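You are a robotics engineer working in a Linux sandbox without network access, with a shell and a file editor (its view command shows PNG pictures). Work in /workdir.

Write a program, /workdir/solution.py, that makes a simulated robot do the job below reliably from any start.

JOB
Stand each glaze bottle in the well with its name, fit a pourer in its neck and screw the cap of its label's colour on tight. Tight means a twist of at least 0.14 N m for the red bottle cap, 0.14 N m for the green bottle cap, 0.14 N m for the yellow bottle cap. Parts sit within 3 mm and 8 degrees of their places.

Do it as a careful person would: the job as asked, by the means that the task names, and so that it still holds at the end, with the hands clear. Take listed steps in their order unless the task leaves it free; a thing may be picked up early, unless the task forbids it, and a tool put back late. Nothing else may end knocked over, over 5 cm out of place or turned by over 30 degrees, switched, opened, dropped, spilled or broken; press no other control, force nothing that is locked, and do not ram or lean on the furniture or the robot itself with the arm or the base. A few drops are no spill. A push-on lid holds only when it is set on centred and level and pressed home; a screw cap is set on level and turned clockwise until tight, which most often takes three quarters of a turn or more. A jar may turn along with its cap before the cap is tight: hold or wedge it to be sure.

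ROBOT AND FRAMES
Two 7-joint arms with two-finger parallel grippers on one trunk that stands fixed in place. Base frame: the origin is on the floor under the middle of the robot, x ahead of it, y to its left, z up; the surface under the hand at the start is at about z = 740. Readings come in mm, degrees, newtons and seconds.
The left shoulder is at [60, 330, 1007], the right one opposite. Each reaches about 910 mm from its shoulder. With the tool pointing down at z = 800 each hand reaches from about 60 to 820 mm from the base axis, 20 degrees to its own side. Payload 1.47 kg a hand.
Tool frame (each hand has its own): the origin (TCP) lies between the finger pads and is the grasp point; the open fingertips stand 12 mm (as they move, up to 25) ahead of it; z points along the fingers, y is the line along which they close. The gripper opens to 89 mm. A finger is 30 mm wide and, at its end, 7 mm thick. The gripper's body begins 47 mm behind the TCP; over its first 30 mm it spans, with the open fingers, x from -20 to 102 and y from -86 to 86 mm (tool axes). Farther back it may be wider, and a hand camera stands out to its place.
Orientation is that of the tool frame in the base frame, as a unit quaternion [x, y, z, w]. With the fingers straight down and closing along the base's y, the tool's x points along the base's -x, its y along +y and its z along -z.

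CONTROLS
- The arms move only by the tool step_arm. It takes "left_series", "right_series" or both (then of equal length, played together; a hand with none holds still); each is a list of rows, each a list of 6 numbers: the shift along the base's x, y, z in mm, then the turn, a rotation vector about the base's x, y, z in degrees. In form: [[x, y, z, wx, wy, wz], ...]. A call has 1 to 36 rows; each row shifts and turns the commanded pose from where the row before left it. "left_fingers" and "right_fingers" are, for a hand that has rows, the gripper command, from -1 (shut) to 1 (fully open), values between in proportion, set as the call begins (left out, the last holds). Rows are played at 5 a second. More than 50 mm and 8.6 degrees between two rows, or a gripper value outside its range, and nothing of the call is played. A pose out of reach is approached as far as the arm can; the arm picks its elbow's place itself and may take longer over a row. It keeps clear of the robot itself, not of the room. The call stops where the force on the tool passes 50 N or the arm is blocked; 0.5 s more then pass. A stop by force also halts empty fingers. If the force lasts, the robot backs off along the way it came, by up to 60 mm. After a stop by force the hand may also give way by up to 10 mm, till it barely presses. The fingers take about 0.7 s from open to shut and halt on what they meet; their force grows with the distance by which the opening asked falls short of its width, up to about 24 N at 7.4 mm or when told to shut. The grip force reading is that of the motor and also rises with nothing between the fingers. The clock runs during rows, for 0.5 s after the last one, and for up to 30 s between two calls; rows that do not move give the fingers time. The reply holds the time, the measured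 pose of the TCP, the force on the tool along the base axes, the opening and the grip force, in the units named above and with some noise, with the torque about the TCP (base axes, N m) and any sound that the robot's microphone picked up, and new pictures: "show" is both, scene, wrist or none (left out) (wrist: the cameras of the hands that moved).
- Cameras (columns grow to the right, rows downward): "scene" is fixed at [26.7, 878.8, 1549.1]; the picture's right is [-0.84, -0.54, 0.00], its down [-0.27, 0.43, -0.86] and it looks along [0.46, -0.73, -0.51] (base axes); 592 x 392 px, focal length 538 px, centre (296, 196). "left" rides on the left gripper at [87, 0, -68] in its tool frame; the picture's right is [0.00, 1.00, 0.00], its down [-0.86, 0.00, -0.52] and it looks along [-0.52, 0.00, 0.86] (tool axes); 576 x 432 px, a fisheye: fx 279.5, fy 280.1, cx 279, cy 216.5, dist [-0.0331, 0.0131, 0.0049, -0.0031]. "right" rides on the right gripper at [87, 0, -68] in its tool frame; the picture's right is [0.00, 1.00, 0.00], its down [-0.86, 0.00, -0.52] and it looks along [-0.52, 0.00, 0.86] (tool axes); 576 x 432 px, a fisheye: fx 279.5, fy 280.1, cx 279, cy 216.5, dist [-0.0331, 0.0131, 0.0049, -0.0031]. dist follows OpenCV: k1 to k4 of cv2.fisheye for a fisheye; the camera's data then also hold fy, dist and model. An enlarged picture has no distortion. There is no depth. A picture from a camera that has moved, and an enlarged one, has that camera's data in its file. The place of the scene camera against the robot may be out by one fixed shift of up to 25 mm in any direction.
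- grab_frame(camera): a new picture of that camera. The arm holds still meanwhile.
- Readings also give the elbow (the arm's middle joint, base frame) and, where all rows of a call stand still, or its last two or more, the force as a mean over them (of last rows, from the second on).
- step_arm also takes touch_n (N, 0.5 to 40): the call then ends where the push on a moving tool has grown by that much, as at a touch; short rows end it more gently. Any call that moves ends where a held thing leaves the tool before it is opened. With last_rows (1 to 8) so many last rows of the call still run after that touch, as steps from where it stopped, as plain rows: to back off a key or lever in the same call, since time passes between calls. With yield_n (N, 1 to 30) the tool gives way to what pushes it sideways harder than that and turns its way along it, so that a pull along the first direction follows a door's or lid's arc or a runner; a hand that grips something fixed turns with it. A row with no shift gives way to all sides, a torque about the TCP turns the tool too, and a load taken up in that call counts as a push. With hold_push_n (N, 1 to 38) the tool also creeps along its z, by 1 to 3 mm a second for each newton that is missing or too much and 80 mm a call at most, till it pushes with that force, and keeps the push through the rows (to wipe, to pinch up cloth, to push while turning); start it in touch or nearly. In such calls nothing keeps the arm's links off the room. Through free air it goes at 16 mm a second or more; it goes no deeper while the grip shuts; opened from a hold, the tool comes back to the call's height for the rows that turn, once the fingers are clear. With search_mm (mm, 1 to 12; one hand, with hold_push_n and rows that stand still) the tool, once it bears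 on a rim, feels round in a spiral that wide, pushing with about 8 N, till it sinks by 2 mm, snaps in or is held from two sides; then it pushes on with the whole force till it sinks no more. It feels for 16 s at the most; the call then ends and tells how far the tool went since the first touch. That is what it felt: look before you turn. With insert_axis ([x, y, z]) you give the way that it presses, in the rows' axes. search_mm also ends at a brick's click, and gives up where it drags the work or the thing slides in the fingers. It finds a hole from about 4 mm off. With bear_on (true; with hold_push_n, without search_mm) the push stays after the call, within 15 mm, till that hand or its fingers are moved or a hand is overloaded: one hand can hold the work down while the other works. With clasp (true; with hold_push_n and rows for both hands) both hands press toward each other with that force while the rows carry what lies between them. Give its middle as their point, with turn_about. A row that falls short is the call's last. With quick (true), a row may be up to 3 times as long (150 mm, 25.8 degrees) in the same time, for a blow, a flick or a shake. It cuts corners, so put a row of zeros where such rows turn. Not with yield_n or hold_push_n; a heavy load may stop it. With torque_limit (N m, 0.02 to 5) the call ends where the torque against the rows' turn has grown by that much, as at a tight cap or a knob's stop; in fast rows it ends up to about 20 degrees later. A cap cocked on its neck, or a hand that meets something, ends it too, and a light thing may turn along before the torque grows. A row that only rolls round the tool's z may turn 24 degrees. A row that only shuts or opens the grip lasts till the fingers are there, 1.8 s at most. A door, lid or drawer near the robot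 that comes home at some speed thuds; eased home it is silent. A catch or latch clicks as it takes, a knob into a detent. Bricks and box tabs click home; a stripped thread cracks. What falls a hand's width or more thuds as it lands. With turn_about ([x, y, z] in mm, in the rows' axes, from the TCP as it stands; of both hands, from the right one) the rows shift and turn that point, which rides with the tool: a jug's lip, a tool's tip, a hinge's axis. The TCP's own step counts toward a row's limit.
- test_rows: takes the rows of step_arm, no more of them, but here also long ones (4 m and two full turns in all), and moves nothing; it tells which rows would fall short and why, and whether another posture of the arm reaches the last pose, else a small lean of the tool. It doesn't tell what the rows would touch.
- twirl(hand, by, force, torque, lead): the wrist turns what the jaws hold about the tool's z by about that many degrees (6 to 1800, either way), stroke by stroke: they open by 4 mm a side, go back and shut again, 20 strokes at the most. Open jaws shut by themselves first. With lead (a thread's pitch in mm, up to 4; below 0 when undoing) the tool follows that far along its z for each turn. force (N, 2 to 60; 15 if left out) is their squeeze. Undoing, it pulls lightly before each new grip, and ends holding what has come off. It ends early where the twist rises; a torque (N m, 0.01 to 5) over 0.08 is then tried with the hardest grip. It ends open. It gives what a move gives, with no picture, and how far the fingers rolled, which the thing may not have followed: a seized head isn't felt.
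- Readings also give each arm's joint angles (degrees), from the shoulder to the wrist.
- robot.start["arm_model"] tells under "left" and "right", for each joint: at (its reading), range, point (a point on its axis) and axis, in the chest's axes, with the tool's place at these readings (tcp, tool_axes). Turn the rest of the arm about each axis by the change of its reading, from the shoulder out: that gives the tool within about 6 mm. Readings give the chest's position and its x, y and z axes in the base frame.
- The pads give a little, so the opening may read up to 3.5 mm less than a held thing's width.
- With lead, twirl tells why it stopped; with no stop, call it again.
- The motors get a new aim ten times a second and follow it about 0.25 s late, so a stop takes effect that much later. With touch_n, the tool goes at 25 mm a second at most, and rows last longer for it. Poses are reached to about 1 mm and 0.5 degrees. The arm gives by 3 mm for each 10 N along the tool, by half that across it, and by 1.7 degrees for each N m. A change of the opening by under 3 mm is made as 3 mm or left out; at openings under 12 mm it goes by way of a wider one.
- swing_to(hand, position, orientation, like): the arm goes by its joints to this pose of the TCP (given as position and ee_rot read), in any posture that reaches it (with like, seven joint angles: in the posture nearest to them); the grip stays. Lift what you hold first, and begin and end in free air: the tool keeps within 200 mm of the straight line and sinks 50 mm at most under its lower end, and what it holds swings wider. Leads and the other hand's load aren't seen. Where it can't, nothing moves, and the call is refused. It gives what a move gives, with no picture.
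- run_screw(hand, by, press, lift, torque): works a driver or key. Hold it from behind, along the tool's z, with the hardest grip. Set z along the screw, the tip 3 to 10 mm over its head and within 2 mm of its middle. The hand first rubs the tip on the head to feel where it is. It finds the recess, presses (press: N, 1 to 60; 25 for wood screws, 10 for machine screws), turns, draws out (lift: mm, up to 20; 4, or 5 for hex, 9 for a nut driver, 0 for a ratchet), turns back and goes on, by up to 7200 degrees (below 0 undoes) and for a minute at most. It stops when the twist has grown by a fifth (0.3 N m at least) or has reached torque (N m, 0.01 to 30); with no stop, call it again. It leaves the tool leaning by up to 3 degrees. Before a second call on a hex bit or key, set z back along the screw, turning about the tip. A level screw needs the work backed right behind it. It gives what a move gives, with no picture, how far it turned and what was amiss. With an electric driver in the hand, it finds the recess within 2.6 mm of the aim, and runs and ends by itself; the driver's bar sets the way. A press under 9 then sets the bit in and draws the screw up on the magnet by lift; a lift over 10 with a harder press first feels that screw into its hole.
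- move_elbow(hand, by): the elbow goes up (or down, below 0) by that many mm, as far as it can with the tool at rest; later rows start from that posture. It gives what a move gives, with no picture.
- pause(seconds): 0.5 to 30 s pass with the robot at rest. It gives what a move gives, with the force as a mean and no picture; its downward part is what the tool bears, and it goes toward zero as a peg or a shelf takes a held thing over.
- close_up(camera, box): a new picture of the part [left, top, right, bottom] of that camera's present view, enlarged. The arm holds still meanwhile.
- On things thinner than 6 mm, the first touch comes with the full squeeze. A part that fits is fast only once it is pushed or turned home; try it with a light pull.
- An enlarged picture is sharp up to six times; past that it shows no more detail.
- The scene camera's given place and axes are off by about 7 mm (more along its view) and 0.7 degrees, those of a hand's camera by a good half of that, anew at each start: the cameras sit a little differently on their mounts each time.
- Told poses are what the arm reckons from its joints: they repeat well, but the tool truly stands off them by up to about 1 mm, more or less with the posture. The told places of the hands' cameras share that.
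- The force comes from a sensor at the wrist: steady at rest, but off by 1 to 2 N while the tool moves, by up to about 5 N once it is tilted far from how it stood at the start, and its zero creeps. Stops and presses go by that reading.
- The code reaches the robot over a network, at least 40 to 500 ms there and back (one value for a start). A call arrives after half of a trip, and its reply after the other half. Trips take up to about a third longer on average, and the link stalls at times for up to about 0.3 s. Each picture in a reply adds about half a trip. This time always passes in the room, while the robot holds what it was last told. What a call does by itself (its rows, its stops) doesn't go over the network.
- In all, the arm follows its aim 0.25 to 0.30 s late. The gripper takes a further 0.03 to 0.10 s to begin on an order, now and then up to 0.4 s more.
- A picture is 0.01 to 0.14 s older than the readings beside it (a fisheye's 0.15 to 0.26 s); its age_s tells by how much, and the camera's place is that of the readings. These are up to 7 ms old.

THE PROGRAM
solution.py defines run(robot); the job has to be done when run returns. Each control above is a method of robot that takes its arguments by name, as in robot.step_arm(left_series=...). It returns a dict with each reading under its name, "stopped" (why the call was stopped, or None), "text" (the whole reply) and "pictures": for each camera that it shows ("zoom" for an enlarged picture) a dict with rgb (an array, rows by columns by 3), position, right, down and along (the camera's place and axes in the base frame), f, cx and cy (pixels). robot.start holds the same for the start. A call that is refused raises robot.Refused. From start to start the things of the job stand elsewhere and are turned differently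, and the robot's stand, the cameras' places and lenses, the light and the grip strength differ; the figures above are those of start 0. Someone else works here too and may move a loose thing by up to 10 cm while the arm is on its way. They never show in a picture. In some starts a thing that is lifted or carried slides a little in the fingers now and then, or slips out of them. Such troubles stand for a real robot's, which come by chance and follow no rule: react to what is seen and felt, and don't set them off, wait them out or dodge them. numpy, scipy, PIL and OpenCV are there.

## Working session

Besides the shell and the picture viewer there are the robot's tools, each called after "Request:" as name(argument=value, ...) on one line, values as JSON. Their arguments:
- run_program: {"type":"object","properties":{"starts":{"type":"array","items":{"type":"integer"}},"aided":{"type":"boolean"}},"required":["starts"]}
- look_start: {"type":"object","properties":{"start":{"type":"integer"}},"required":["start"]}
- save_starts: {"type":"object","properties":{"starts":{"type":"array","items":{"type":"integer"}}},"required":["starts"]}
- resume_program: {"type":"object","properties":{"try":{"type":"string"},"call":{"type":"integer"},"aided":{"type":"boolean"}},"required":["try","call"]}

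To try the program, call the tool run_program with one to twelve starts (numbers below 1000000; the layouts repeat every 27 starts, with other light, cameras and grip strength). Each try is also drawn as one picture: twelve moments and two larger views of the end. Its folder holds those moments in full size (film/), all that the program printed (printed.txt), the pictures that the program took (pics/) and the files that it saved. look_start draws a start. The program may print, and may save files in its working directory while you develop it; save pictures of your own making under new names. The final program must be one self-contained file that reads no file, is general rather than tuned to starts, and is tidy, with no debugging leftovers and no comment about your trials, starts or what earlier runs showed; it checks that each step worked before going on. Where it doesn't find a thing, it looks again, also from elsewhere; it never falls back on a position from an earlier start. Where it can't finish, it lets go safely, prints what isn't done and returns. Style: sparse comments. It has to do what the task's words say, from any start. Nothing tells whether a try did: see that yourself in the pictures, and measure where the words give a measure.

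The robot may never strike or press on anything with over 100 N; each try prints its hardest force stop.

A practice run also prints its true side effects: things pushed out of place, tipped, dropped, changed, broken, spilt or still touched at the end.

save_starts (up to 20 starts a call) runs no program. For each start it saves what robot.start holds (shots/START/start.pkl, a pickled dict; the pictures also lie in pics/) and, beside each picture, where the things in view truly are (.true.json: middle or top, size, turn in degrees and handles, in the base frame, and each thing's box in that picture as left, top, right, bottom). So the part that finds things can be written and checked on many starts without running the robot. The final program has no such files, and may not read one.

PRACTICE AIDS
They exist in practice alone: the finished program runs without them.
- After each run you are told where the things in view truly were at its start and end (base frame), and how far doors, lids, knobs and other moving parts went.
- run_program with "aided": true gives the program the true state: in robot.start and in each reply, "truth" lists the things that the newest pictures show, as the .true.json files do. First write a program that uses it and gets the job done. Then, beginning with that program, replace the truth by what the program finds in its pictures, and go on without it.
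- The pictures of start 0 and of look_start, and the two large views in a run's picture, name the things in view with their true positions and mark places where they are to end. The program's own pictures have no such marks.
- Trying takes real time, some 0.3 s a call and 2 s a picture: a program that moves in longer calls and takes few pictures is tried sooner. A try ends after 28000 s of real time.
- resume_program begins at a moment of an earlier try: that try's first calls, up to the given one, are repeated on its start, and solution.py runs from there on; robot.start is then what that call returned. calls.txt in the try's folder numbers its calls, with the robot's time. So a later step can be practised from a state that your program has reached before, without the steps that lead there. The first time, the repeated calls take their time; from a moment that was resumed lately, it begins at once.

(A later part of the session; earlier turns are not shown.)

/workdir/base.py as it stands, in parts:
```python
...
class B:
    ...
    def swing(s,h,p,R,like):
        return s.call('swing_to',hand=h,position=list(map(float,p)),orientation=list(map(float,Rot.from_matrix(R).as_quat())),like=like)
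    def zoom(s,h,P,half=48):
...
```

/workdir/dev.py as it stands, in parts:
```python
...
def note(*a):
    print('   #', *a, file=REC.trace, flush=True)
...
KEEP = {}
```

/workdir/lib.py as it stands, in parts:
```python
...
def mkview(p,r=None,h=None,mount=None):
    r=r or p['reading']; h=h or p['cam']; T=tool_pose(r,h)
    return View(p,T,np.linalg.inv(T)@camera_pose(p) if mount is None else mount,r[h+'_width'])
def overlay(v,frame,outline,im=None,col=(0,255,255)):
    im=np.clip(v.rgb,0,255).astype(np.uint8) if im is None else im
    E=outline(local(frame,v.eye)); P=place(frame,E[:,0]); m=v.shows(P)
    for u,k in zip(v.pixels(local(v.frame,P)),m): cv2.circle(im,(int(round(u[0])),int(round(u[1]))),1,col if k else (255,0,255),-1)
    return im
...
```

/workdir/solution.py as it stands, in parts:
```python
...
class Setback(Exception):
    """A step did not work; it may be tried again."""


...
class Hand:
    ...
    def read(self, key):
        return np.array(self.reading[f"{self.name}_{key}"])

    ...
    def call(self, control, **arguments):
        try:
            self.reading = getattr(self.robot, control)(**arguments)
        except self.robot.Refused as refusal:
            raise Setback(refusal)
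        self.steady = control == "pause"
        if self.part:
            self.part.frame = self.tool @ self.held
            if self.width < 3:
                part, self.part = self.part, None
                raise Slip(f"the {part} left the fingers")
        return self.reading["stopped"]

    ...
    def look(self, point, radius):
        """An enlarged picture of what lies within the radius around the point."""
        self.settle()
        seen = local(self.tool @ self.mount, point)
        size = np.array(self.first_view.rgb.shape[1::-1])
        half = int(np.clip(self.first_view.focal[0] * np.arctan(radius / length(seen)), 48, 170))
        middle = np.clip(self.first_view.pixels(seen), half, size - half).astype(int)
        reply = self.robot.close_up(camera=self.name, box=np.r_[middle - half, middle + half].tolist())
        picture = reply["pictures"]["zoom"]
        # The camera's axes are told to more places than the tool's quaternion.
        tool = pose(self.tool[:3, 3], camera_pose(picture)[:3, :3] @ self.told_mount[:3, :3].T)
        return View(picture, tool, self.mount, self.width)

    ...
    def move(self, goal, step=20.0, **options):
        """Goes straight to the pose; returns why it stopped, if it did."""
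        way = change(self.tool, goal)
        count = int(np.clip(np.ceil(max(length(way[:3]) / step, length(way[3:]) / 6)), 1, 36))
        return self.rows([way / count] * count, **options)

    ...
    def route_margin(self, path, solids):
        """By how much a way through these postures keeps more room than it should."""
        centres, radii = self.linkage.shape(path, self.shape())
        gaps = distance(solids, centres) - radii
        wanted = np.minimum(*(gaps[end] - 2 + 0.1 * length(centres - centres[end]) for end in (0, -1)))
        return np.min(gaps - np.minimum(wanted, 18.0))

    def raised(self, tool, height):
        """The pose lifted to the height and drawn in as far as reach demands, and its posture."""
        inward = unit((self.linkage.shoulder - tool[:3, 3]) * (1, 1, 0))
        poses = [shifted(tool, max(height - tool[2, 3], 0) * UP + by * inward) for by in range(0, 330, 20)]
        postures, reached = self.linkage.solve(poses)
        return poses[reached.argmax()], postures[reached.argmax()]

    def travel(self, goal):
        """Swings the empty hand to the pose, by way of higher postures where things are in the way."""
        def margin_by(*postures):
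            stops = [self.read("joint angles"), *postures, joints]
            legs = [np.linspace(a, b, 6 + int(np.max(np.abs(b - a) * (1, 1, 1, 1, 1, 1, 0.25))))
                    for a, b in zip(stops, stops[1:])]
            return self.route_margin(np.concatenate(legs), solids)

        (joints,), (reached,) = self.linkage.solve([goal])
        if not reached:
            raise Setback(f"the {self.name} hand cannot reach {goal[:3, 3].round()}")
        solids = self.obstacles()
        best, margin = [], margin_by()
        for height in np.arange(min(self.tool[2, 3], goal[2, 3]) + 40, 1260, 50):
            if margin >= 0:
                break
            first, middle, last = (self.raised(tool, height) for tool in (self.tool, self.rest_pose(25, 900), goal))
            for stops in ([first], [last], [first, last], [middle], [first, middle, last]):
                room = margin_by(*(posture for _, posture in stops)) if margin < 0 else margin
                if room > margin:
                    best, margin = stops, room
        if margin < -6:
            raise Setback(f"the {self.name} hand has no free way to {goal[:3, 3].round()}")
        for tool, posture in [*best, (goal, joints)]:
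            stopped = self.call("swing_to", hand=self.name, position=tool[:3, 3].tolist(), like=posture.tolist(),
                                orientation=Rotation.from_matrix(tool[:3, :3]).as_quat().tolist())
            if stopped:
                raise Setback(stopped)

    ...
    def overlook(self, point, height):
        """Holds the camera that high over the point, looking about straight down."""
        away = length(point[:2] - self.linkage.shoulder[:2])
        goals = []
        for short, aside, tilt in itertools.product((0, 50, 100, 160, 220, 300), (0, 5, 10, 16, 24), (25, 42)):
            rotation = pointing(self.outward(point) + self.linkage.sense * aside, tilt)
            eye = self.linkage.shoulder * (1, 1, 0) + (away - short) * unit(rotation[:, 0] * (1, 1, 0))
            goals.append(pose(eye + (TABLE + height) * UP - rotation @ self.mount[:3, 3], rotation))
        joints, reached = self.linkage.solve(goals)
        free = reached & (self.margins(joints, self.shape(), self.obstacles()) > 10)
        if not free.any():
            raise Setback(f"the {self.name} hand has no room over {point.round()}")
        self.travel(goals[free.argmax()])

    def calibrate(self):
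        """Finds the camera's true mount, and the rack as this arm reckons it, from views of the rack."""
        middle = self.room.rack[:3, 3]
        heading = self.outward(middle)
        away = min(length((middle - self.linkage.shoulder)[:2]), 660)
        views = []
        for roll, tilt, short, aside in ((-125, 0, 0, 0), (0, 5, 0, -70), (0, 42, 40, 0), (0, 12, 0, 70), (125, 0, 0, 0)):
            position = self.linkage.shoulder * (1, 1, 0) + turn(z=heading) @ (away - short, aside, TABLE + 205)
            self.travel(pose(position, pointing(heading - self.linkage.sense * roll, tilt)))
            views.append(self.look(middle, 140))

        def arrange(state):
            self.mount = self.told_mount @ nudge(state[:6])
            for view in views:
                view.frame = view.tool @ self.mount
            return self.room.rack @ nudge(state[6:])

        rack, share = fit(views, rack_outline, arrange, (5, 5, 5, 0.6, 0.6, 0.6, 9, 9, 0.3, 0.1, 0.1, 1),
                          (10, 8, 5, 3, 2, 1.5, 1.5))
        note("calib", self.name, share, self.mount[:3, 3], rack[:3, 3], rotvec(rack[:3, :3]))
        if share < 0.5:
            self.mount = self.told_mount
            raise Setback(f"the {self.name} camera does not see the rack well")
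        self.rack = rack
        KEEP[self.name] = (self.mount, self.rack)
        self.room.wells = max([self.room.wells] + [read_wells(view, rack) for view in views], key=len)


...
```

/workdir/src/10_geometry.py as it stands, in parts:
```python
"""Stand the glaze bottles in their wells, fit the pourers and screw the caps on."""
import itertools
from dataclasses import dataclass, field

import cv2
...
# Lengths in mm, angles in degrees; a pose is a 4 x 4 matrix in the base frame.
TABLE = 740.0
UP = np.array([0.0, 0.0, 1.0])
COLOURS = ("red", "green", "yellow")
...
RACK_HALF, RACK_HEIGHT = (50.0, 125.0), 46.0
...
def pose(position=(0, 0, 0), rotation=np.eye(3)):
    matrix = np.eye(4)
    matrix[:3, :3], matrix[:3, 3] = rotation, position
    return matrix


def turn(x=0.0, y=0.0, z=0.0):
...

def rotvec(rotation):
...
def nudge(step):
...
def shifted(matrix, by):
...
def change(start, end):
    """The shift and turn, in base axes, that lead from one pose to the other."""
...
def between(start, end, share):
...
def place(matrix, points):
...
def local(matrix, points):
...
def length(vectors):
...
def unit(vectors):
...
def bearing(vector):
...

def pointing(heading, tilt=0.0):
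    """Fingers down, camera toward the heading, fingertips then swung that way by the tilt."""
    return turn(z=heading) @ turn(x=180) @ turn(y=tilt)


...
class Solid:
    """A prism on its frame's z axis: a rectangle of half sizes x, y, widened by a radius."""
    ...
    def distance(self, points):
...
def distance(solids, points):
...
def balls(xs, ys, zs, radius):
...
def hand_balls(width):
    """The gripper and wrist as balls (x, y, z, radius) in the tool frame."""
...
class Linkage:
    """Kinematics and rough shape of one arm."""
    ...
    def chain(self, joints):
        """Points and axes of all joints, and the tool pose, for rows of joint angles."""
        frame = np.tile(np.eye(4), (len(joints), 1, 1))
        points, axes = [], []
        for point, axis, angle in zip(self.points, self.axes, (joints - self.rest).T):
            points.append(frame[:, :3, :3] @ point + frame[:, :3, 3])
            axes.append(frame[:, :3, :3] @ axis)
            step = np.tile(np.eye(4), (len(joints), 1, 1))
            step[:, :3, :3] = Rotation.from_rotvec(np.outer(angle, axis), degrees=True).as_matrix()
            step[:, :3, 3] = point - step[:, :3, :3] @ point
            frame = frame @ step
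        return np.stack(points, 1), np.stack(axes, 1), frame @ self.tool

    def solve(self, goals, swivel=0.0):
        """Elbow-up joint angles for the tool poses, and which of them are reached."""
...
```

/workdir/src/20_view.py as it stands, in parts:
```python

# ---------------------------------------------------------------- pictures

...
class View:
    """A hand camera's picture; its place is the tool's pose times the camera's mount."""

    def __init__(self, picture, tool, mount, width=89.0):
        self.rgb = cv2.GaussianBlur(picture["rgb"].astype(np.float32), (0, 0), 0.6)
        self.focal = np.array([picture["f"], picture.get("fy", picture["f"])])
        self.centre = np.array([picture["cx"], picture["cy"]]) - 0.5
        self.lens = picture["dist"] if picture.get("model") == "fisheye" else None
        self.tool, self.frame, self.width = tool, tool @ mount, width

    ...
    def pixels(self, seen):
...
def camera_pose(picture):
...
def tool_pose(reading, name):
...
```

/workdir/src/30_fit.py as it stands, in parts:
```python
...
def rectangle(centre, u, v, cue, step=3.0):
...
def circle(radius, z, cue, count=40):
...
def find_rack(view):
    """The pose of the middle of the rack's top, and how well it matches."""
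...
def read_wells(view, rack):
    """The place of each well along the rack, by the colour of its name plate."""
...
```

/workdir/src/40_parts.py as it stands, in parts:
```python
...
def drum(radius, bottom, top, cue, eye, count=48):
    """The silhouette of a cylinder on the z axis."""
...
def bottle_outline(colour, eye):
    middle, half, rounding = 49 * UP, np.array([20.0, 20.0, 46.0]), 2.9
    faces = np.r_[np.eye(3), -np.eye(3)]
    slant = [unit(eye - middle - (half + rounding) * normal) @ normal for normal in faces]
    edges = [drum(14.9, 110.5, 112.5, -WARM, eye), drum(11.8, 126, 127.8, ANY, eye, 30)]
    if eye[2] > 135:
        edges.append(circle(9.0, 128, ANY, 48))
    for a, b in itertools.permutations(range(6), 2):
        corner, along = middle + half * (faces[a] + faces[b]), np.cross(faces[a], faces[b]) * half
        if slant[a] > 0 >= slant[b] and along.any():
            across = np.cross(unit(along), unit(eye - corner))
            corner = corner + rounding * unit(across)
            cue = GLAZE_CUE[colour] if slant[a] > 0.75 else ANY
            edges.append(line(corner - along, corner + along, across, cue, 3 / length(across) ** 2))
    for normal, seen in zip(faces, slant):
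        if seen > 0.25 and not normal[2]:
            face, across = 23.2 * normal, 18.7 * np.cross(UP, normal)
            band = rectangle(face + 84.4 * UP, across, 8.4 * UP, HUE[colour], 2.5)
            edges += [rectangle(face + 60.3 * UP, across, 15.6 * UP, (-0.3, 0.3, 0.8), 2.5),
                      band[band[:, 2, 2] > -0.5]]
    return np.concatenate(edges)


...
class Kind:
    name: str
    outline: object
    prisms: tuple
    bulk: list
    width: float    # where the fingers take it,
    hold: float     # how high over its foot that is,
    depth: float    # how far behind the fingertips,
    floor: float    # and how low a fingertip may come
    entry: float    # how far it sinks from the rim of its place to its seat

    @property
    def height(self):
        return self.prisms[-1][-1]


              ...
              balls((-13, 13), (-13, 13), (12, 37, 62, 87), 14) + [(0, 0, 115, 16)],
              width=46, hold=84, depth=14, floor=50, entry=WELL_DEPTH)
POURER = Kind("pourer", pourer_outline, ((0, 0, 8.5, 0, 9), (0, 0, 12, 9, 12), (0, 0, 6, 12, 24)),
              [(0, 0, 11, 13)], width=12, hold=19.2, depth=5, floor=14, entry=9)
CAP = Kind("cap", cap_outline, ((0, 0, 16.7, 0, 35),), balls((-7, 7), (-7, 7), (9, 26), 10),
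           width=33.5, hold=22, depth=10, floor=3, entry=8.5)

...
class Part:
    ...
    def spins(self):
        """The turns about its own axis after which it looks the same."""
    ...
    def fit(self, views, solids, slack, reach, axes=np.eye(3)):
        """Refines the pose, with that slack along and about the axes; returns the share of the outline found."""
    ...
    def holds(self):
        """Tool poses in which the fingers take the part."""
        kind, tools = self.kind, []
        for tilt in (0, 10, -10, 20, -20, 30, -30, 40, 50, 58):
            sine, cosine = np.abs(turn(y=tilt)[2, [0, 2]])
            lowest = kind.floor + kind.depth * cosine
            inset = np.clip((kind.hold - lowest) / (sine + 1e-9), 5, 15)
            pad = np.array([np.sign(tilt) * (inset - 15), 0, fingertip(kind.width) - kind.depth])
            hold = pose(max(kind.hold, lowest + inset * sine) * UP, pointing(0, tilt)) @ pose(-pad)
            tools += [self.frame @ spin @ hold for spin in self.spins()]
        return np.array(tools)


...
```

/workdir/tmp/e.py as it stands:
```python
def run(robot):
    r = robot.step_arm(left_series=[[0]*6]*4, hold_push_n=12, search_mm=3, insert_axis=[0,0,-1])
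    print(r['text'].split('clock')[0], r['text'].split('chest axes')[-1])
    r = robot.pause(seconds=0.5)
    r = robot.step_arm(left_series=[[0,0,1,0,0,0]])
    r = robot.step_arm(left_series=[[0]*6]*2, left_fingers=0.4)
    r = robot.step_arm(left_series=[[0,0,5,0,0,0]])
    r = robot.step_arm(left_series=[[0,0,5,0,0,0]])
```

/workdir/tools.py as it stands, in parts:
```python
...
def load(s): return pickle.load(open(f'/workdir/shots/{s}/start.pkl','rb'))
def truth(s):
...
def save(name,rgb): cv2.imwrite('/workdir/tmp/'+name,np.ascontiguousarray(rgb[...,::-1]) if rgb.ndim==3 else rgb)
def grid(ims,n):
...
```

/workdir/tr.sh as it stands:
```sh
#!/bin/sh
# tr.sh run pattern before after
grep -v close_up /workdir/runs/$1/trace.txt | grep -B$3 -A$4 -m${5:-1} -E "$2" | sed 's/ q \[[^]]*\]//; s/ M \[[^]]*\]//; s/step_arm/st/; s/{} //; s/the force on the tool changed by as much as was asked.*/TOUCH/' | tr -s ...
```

```bash
cd /workdir && python3 - <<'EOF'
import re
p='src/40_parts.py'; s=open(p).read()
s=s.replace("drum(14.9, 110.5","drum(15.5, 110.5").replace("18.7 * np.cross","18.5 * np.cross").replace("circle(9.0, 128","circle(9.05, 128")
s=s.replace("band = rectangle(face + 84.4 * UP, across, 8.4 * UP","band = rectangle(face + 84.6 * UP, across, 8.2 * UP").replace("face + 60.3 * UP, across, 15.6 * UP","face + 60.5 * UP, across, 15.8 * UP")
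s=s.replace('''    floor: float    # and how low a fingertip may come
    entry: float    # how far it sinks from the rim of its place to its seat
''','''    floor: float    # how low a fingertip may come,
    run_in: float   # and from how far they close in
    entry: float    # how far it sinks from the rim of its place to its seat
''')
s=s.replace("floor=50, entry","floor=50, run_in=85, entry").replace("floor=14, entry","floor=14, run_in=50, entry").replace("floor=3, entry","floor=3, run_in=55, entry")
s=s.replace('''        """Tool poses in which the fingers take the part."""
        kind, tools = self.kind, []''','''        """Tool poses, in the part's frame, in which the fingers take it."""
        kind, holds = self.kind, []''').replace('''            tools += [self.frame @ spin @ hold for spin in self.spins()]
        return np.array(tools)''','''            holds += [spin @ hold for spin in self.spins()]
        return np.array(holds)''')
open(p,'w').write(s)
EOF
cat > src/50_hand.py <<'EOF'


# ---------------------------------------------------------------- the room and the hands

class Setback(Exception):
    """A step did not work; it may be tried again."""


@dataclass
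class Room:
    rack: np.ndarray = None
    wells: dict = field(default_factory=dict)
    wall: float = None
    leaflet: np.ndarray = None
    parts: list = field(default_factory=list)
    last_seen: dict = field(default_factory=dict)

    def known(self, kind, colour=None):
        return [part for part in self.parts if part.kind is kind and part.colour == colour]

    def lose(self, part):
        self.parts = [other for other in self.parts if other is not part]
        self.last_seen[part.kind, part.colour] = np.array([*part.middle[:2], TABLE])

    def loose_layer(self, without=()):
        """The layer over the table in which a loose part may turn up if somebody moves it."""
        tops = [part.kind.height for part in self.parts if not part.seated and part not in without]
        return Solid(pose((700, 0, TABLE)), 520, 1500, 0, -1000, max(tops, default=0.0))

    def solids(self, without=()):
        solids = [Solid(pose((700, 0, TABLE)), 520, 1500, 0, -100, -8)]
        if self.rack is not None:
            solids.append(Solid(self.rack, *RACK_HALF, 0, -RACK_HEIGHT, 0))
            solids.append(Solid(self.rack, 12, RACK_HALF[1] + 26, 0, -RACK_HEIGHT, 6 - RACK_HEIGHT))
        if self.wall is not None:
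            # Wall, pier, sill, window and its handle: x from, x to, how far out of the wall, z from, z to.
            for near, far, out, low, high in ((-900, 600, 0, -100, 250), (-15, 600, 0, 0, 1200),
                                              (-900, 35, 40, 205, 255), (-900, 0, -72, 0, 1200),
                                              (-510, -440, -25, 535, 700)):
                middle = pose(((near + far) / 2, out - self.wall - 200, 0))
                solids.append(Solid(self.rack @ middle, (far - near) / 2, 200, 0, low, high))
        if self.leaflet is not None:
            solids.append(Solid(self.leaflet @ pose(rotation=turn(y=30)) @ pose((40, 0, 0)), 42, 211, 0, -60, 306))
            solids.append(Solid(self.leaflet @ pose((160, 0, 0)), 35, 211, 0, 0, 200))
            solids.append(Solid(self.leaflet @ pose((400, 0, 0)), 200, 1500, 0, 0, 1200))
        for part in self.parts:
            if part not in without:
                solids += part.solids()
        return solids


def loaded_hand(kind, held):
    bulk = np.array(kind.bulk, float)
    return np.r_[hand_balls(kind.width), np.c_[place(held, bulk[:, :3]), bulk[:, 3]]]


class Hand:
    """One arm with its gripper and camera. It works while the other one is parked."""

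    def __init__(self, robot, name, room):
        self.robot, self.name, self.room = robot, name, room
        self.reading = robot.start
        self.linkage = Linkage(robot.start, name)
        picture = robot.start["pictures"][name]
        self.mount = self.told_mount = np.linalg.inv(self.tool) @ camera_pose(picture)
        self.first_view = View(picture, self.tool, self.mount)
        self.parking = self.read("joint angles")
        self.steady = False
        self.other = self.rack = self.part = self.held = None

    def read(self, key):
        return np.array(self.reading[f"{self.name}_{key}"])

    @property
    def tool(self):
        return tool_pose(self.reading, self.name)

    @property
    def width(self):
        return float(self.read("width"))

    def outward(self, point):
        return bearing(np.asarray(point)[:2] - self.linkage.shoulder[:2])

    def call(self, control, **arguments):
        try:
            self.reading = getattr(self.robot, control)(**arguments)
        except self.robot.Refused as refusal:
            raise Setback(refusal) from refusal
        self.steady = control == "pause"
        if self.part:
            self.part.frame = self.tool @ self.held
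            if self.width < 3:
                part, self.part = self.part, None
                self.room.lose(part)
                raise Setback(f"the {part} left the fingers")
        return self.reading["stopped"]

    def look(self, point, radius):
        """An enlarged picture of what lies within the radius around the point."""
        if not self.steady:
            self.call("pause", seconds=0.5)
        seen = local(self.tool @ self.mount, point)
        size = np.array(self.first_view.rgb.shape[1::-1])
        half = int(np.clip(self.first_view.focal[0] * np.arctan(radius / length(seen)), 48, 170))
        middle = np.clip(self.first_view.pixels(seen), half, size - half).astype(int)
        reply = self.robot.close_up(camera=self.name, box=np.r_[middle - half, middle + half].tolist())
        picture = reply["pictures"]["zoom"]
        # The camera's axes are told to more places than the tool's quaternion.
        tool = pose(self.tool[:3, 3], camera_pose(picture)[:3, :3] @ self.told_mount[:3, :3].T)
        return View(picture, tool, self.mount, self.width)

    def look_at(self, part):
        return self.look(place(part.frame, 0.62 * part.kind.height * UP), 0.4 * part.kind.height + 24)

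    def rows(self, rows, **options):
        return self.call("step_arm", **{self.name + "_series": np.asarray(rows).tolist()}, **options)

    def move(self, goal, step=20.0, **options):
        """Goes straight to the pose; returns why it stopped, if it did."""
        way = change(self.tool, goal)
        count = int(np.clip(np.ceil(max(length(way[:3]) / step, length(way[3:]) / 6)), 1, 36))
        return self.rows([way / count] * count, **options)

    def go(self, goal, **options):
        stopped = self.move(goal, **options)
        if stopped:
            self.call("pause", seconds=0.5)
            raise Setback(stopped)

    def align(self, goal, point=(0, 0, 0)):
        """Trims the tool's place till this point of its frame is where the goal has it."""
        for _ in range(4):
            miss = place(goal, point) - place(self.tool, point)
            if length(miss * (1, 1, 0.5)) < 0.5 or self.move(shifted(self.tool, miss), touch_n=8):
                break

    def grip(self, width):
        self.rows(np.zeros((2, 6)), **{self.name + "_fingers": float(np.clip(width / 44.5 - 1, -1, 1))})

    def obstacles(self, without=()):
        gripper = np.array(balls([0], (-35, 35), (-20, -75), 52) + balls([0], [0], (-140, -210), 62)
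                           + [(85, 0, -90, 32)])
        centres, radii = self.other.linkage.shape(self.other.parking[None], gripper)
        return (self.room.solids(without)
                + [Solid(pose(centre), 0, 0, radius, -radius, radius) for centre, radius in zip(centres[0], radii)])

    def margins(self, tools, width, solids):
        """The postures for the tool poses, and the room that each leaves beyond the least that is safe."""
        joints, reached = self.linkage.solve(tools)
        centres, radii = self.linkage.shape(joints, hand_balls(width))
        return joints, np.where(reached, np.min(distance(solids, centres) - 1.12 * radii - 1.5, 1), -np.inf)

    def route_margin(self, path, shape, solids):
        """By how much a way through these postures keeps more room than it should."""
        centres, radii = self.linkage.shape(path, shape)
        margin = np.inf
        for solid in solids:
            gaps = solid.distance(centres) - radii
            wanted = np.minimum(*(gaps[end] - 2 + 0.05 * length(centres - centres[end]) for end in (0, -1)))
            margin = min(margin, np.min(gaps - np.minimum(wanted, 18.0)))
        return margin

    def raised(self, tool, height):
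        """The pose lifted to the height and drawn in as far as reach demands, and its posture."""
        inward = unit((self.linkage.shoulder - tool[:3, 3]) * (1, 1, 0))
        poses = [shifted(tool, max(height - tool[2, 3], 0) * UP + by * inward) for by in range(0, 330, 20)]
        postures, reached = self.linkage.solve(poses)
        return poses[reached.argmax()], postures[reached.argmax()]

    def travel(self, goal):
        """Swings the empty hand to the pose, by way of higher postures where things are in the way."""
        def margin_by(*postures):
            stops = [self.read("joint angles"), *postures, joints]
            legs = [np.linspace(a, b, 6 + int(np.max(np.abs(b - a) * (1, 1, 1, 1, 1, 1, 0.25))))
                    for a, b in zip(stops, stops[1:])]
            return self.route_margin(np.concatenate(legs), hand_balls(self.width), solids)

        (joints,), (reached,) = self.linkage.solve([goal])
        if not reached:
            raise Setback(f"the {self.name} hand cannot reach {goal[:3, 3].round()}")
        solids = [*self.obstacles(), self.room.loose_layer()]
        best, margin = [], margin_by()
        for height in np.arange(min(self.tool[2, 3], goal[2, 3]) + 40, 1260, 50):
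            if margin >= 0:
                break
            first, middle, last = (self.raised(tool, height) for tool in (self.tool, self.rest_pose(25, 900), goal))
            for stops in ([first], [last], [first, last], [middle], [first, middle, last]):
                room = margin_by(*(posture for _, posture in stops)) if margin < 0 else margin
                if room > margin:
                    best, margin = stops, room
        if margin < -6:
            raise Setback(f"the {self.name} hand has no free way to {goal[:3, 3].round()}")
        for tool, posture in [*best, (goal, joints)]:
            stopped = self.call("swing_to", hand=self.name, position=tool[:3, 3].tolist(), like=posture.tolist(),
                                orientation=Rotation.from_matrix(tool[:3, :3]).as_quat().tolist())
            if stopped:
                raise Setback(stopped)

    def route(self, start, goal, part, held):
        """The poses through which straight lines take a held part to the goal; None if there are none."""
        solids, shape = self.obstacles([part]), loaded_hand(part.kind, held)
        clear = TABLE + self.room.loose_layer([part]).top + 20 + length(held[:3, 3])
        best, margin = None, -6.0
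        for extra, detour in itertools.product((0, 40, 80, 130), (0, 120)):
            height = max(start[2, 3], goal[2, 3], clear) + extra
            first, last = self.raised(start, height)[0], self.raised(goal, height)[0]
            middle = between(first, last, 0.5)
            middle = shifted(middle, detour * unit((self.linkage.shoulder - middle[:3, 3]) * (1, 1, 0)))
            stops = [start, first, *[middle] * bool(detour), last, goal]
            path, reached = self.linkage.solve(
                [between(a, b, share) for a, b in zip(stops, stops[1:])
                 for share in np.linspace(0, 1, 2 + int(length(change(a, b)) / 10))])
            if reached.mean() > 0.9 and np.abs(np.diff(path, axis=0)).max() < 45:
                room = self.route_margin(path, shape, solids)
                if room > margin:
                    best, margin = stops[1:], room
            if margin >= 0:
                break
        return best

    def rest_pose(self, inward=5, height=1080.0):
        heading = self.linkage.sense * inward
        position = self.linkage.shoulder * (1, 1, 0) + turn(z=heading) @ (300, 0, height)
        return pose(position, pointing(heading))

    def park(self):
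        if length(change(self.tool, self.rest_pose())) > 10:
            self.travel(self.rest_pose())
        self.parking = self.read("joint angles")

    def overlook(self, point, height):
        """Holds the camera that high over the point, looking about straight down."""
        away = length(point[:2] - self.linkage.shoulder[:2])
        goals = []
        for short, aside, tilt in itertools.product((0, 50, 100, 160, 220, 300), (0, 5, 10, 16, 24), (25, 42)):
            rotation = pointing(self.outward(point) + self.linkage.sense * aside, tilt)
            eye = self.linkage.shoulder * (1, 1, 0) + (away - short) * unit(rotation[:, 0] * (1, 1, 0))
            goals.append(pose(eye + (TABLE + height) * UP - rotation @ self.mount[:3, 3], rotation))
        self.other.park()
        free = self.margins(goals, OPEN, self.obstacles())[1] > 10
        if not free.any():
            raise Setback(f"the {self.name} hand has no room over {point.round()}")
        self.travel(goals[free.argmax()])
        if self.width < OPEN - 5:
            self.grip(OPEN)

    def calibrate(self):
        """Finds the camera's true mount, and the rack as this arm reckons it, from views of the rack."""
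        def arrange(state):
            for view in views:
                view.frame = view.tool @ self.told_mount @ nudge(state[:6])
            return self.room.rack @ nudge(state[6:])

        middle = self.room.rack[:3, 3]
        heading = self.outward(middle)
        away = min(length((middle - self.linkage.shoulder)[:2]), 660)
        self.other.park()
        views = []
        for height in (205, 235):
            for roll, tilt, short, aside in ((-125, 0, 0, 0), (0, 5, 0, -70), (0, 42, 40, 0),
                                             (0, 12, 0, 70), (125, 0, 0, 0)):
                position = self.linkage.shoulder * (1, 1, 0) + turn(z=heading) @ (away - short, aside, TABLE + height)
                with suppress(Setback):
                    self.travel(pose(position, pointing(heading - self.linkage.sense * roll, tilt)))
                    views.append(self.look(middle, 140))
            rack, share = fit(views, rack_outline, arrange, (5, 5, 5, 0.6, 0.6, 0.6, 9, 9, 0.3, 0.1, 0.1, 1),
                              (10, 8, 5, 3, 2, 1.5, 1.5))
            note("calib", self.name, len(views), round(share, 2), rack[:3, 3], rotvec(rack[:3, :3]))
            if share > 0.6 and len(views) > 3:
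                self.mount, self.rack = np.linalg.inv(views[0].tool) @ views[0].frame, rack
                KEEP[self.name] = (self.mount, self.rack)
                self.room.rack = levelled(rack, TABLE + RACK_HEIGHT)
                self.room.wells = max([self.room.wells] + [read_wells(view, rack) for view in views], key=len)
                return
EOF
python3 - <<'EOF'
p='/workdir/src/10_geometry.py'; s=open(p).read()
s=s.replace("import itertools\n","import itertools\nfrom contextlib import suppress\n")
s=s.replace("TABLE = 740.0\n","TABLE, OPEN = 740.0, 89.0\n")
s=s.replace('''def pointing(''','''def levelled(matrix, height):
    return pose((*matrix[:2, 3], height), turn(z=bearing(matrix[:3, 0])))


def pointing(''')
open(p,'w').write(s)
p='/workdir/src/20_view.py'; s=open(p).read()
s=s.replace("width=89.0","width=OPEN")
open(p,'w').write(s)
EOF
./tr.sh 017_start9 "in hand" 6 3 3 | cut -c1-170; ./tr.sh 017_start3 twirl 1 3 1; grep twirl runs/017_start3/trace.txt | head -1
```

```text
70 st l {'touch_n': 6} 112.1 [663.9, 192.4, 832.0] F [-0.7, 0.2, -0.2] w 67.8 
71 st l 113.3 [663.7, 192.3, 833.5] F [-0.5, 0.2, -0.1] w 67.8 
72 st l 114.5 [662.7, 191.7, 832.3] F [-0.7, 0.1, 0.0] w 67.8 
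73 st l 115.6 [663.6, 192.5, 831.7] F [-0.6, 0.2, -0.4] w 67.8 
74 st l {'left_fingers': -1.0} 117.4 [663.7, 192.4, 832.2] F [-0.7, 0.4, -0.1] w 46.1 
75 pause l 118.7 [663.7, 192.4, 832.2] F [-0.5, 0.3, 0.0] w 46.1 
 # in hand yellow bottle 0.59 [-1.25 0.13 0.23 0.04 0.31 0.01]
77 st l 120.9 [663.4, 192.1, 861.6] F [-0.5, 0.1, -3.4] w 46.1 
78 st l 122.6 [662.8, 191.9, 918.8] F [-0.4, 0.3, -3.3] w 46.1 
79 st l 125.6 [517.6, 60.9, 918.5] F [-0.6, 0.5, -2.9] w 46.1 
80 st l 129.1 [577.0, -190.5, 918.5] F [-0.1, 0.9, -2.9] w 46.1 
81 pause l 130.5 [576.5, -190.5, 918.1] F [-0.6, 0.3, -3.3] w 46.1 
 # in hand yellow bottle 0.42 [ 0.4 0.02 -2.4 -0.02 -3.06 -0.01]
 # rack 0.71 [ 0.24 -0.09 -0.02 0. 0. 0.08]
84 st l 133.2 [575.4, -192.3, 883.0] F [-0.3, 0.3, -2.5] w 46.1 
85 st l 134.4 [575.2, -190.7, 881.1] F [-0.2, 0.2, -2.8] w 46.1 
--
92 swing_to l 148.9 [680.8, -16.4, 916.4] F [-0.1, 0.2, -0.2] w 67.5 
93 pause l 150.3 [680.8, -16.4, 916.4] F [-0.3, -0.1, -0.1] w 67.5 
 # hover green bottle 0.78 [693.9 -23.78] [-1.22 -0.02 0. -0. -0. 0.3 ]
95 st l {'touch_n': 6} 155.3 [692.5, -22.7, 833.4] F [0.0, 0.2, -0.3] w 67.5 
96 st l {'left_fingers': -1.0} 157.1 [692.2, -22.8, 833.4] F [-0.4, 0.4, 0.0] w 46.1 
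97 pause l 158.4 [692.2, -22.8, 833.4] F [-0.5, 0.3, -0.1] w 46.1 
 # in hand green bottle 0.6 [-0.67 0.21 -0.07 0.02 -0.47 0.01]
99 st l 160.5 [691.7, -22.7, 862.4] F [-0.3, 0.2, -3.2] w 46.1 
100 st l 162.3 [692.3, -22.9, 920.9] F [-0.4, -0.1, -3.1] w 46.1 
101 st l 165.4 [575.3, -112.7, 919.2] F [0.3, 0.7, -3.1] w 46.1 
273 st r 386.8 [525.4, -196.0, 910.5] F [0.2, 0.1, -0.5] w 54.0 
274 twirl r {'by': 1400, 'force': 15, 'torque': 0.25, 'lead': 3.0} 451.6 [524.4, -195.2, 902.8] F [0.3, -0.2, -0.5] w 49.1 fingers rolled: 1050.0 strokes: 7
275 st r 452.9 [524.5, -195.6, 953.3] F [0.1, -0.3, -0.2] w 49.1 
276 pause r 454.1 [524.5, -195.5, 952.9] F [0.1, -0.3, -0.4] w 49.1 
 # locate yellow cap 1.0 [ 0.79 1.1 0. -0. 0. -0. ]
274 twirl r {'by': 1400, 'force': 15, 'torque': 0.25, 'lead': 3.0} 451.6 [524.4, -195.2, 902.8] F [0.3, -0.2, -0.5] M [0.02, 0.03, 0.0] w 49.1 q [18, 7, -2, 120, 1, 54, 150] fingers rolled: 1050.0 strokes: 7
```

```bash
cd /workdir && grep -n twirl runs/017_start3/calls.txt | head -2 | cut -c1-400; ls runs/017_start3; grep -h -i "twist" runs/01[0-5]*/printed.txt | head -3 | cut -c1-900; grep -v close_up runs/017_start9/trace.txt | grep -A22 -m1 "^84 " | sed 's/ q \[[^]]*\]//; s/ M \[[^]]*\]//' | cut -c1-150 | head -8
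```

```text
274:274 451.6 s twirl
284:284 529.4 s twirl
calls.txt
film
film.png
log.pkl
pics
printed.txt
solution.py
trace.txt
the twist at the wrist rose to the torque asked for |  : [[1.0, 0.0, 0.0], [0.0, 1.0, 0.0], [0.0, 0.0, 1.0]]
stopped: the twist at the wrist rose to the torque asked for ['stopped', 'text', 'clock', 'chest position', 'chest axes', 'fingers rolled', 'strokes', 'truth', 'pictures']
the twist at the wrist rose to the torque asked for |  : [[1.0, 0.0, 0.0], [0.0, 1.0, 0.0], [0.0, 0.0, 1.0]]
84 step_arm l {} 133.2 [575.4, -192.3, 883.0] F [-0.3, 0.3, -2.5] w 46.1 
85 step_arm l {} 134.4 [575.2, -190.7, 881.1] F [-0.2, 0.2, -2.8] w 46.1 
86 step_arm l {} 135.7 [575.3, -191.8, 882.4] F [-0.3, 0.1, -2.7] w 46.1 
87 step_arm l {} 136.8 [575.1, -191.7, 882.1] F [-0.3, 0.5, -2.9] w 46.1 
88 step_arm l {'touch_n': 10} 141.6 [575.1, -191.9, 846.6] F [0.0, 0.7, -2.0] w 46.1 stopped in row 19 (left hand): the force on the tool changed by a
   # seat yellow bottle [-0.3  -0.54  2.39]
89 step_arm l {'left_fingers': 0.348314606741573} 143.2 [574.9, -191.4, 846.7] F [-0.4, 0.3, 0.1] w 59.5 
90 step_arm l {} 145.1 [575.5, -166.0, 917.3] F [-0.3, 0.6, 0.6] w 59.5 
```

```bash
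cd /workdir && cut -c1-330 runs/018_start7/trace.txt | sed 's/ q \[[^]]*\]//; s/ M \[[^]]*\]//' | head -30; cat > t18.py <<'EOF'
from lib import *
R=[]
for s in range(40):
    S=load(s); row=[]
    for h in ('right','left'):
        v=mkview(dict(S['pictures'][h],reading=S,cam=h)); r,sh=find_rack(v); row+=[sh,*r[:2,3]]
    R.append([row[0],row[3],np.hypot(row[1]-row[4],row[2]-row[5]),row[1],row[2]])
R=np.array(R); print(R[:,:3].T); print(R[:27,3:].T.round())
EOF
python3 t18.py
```

```text
1 step_arm l {'hold_push_n': 12, 'search_mm': 3, 'insert_axis': [0, 0, -1]} 203.2 [576.5, -139.5, 844.6] F [-0.8, 0.8, 3.1] w 46.1 
2 pause l {} 204.3 [576.5, -139.5, 844.6] F [-1.0, 0.9, 3.1] w 46.1 
3 step_arm l {} 205.2 [576.4, -138.7, 845.0] F [0.6, 0.5, 2.0] w 46.1 
4 step_arm l {'left_fingers': 0.4} 207.4 [576.3, -138.7, 845.0] F [0.0, 0.3, 0.1] w 62.3 
5 step_arm l {} 208.3 [576.2, -138.7, 847.2] F [-0.1, 0.6, 0.0] w 62.3 
6 step_arm l {} 209.2 [576.2, -138.7, 852.2] F [-0.1, 0.4, -0.2] w 62.3 
[[ 0.98  0.99  0.99  1.    0.98  0.98  0.99  0.98  1.    1.    0.96  0.99  0.96  1.    0.95  0.79  1.    1.    0.98  1.    1.    0.99  0.55  1.    1.    1.    0.97
   0.94  1.    0.98  1.    0.96  0.96  0.98  1.    0.99  0.99  0.99  0.99  1.  ]
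 [ 0.98  1.    0.95  0.99  1.    0.93  1.    1.    1.    1.    0.97  1.    1.    0.99  1.    1.    0.99  1.    1.    0.97  1.    1.    0.73  1.    1.    1.    1.
   0.98  1.    0.96  1.    0.98  0.98  0.98  1.    0.99  1.    0.99  1.    1.  ]
 [ 2.15  5.84  1.51  7.61  8.28  5.14  6.3   8.04  1.92 10.21  8.34  4.02  5.21  3.91  6.82  7.34  8.72  5.5   2.48  4.38  6.93  6.54 83.67  5.89  8.01  9.62  3.77
   6.3   1.95  7.83  5.32  8.28  5.49  9.37  9.32  1.59  5.18  8.49  5.42  3.18]]
[[ 527.  529.  576.  525.  570.  572.  567.  571.  577.  575.  581.  524.  578.  519.  525.  619.  582.  521.  523.  629.  579.  624.  675.  570.  576.  582.  573.]
 [ -65. -167. -164. -118.  -65. -118.  -68.  -66. -165. -120.  -65. -212.  -67. -165. -112. -117.  -74.  -69.  -65. -169.  -68. -115. -251. -216.  -70.  -66.  -67.]]
```

```bash
cd /workdir && cat > t19.py <<'EOF'
from lib import *
ims=[]
for s in (22,15):
    S=load(s); print([ (t['name'],t['centre']) for t in truth(s) if 'rack' in t['name'] or t['name'].endswith('bottle')])
    for h in ('right','left'):
        v=mkview(dict(S['pictures'][h],reading=S,cam=h)); r,sh=find_rack(v); print(h,sh,r[:3,3]); ims.append(overlay(v,r,rack_outline)[:300])
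save('a.png',grid(ims,2))
EOF
python3 t19.py; grep -h calib runs/008_start22/*.txt | head
```

```text
[('cherry glaze bottle', [563.0, -74.0, 804.0]), ('apple glaze bottle', [727.0, -354.0, 804.0]), ('chilli glaze bottle', [720.0, 147.0, 804.0])]
right 0.5537190082644629 [ 674.55 -250.97  791.24]
left 0.7264957264957265 [ 675.34 -167.3   788.64]
[('cherry glaze bottle', [757.0, -78.0, 804.0]), ('apple glaze bottle', [498.0, 33.0, 804.0]), ('chilli glaze bottle', [549.0, 114.0, 804.0])]
right 0.7912621359223301 [ 618.52 -116.96  784.56]
left 0.9957805907172996 [ 625.85 -117.14  784.85]
```

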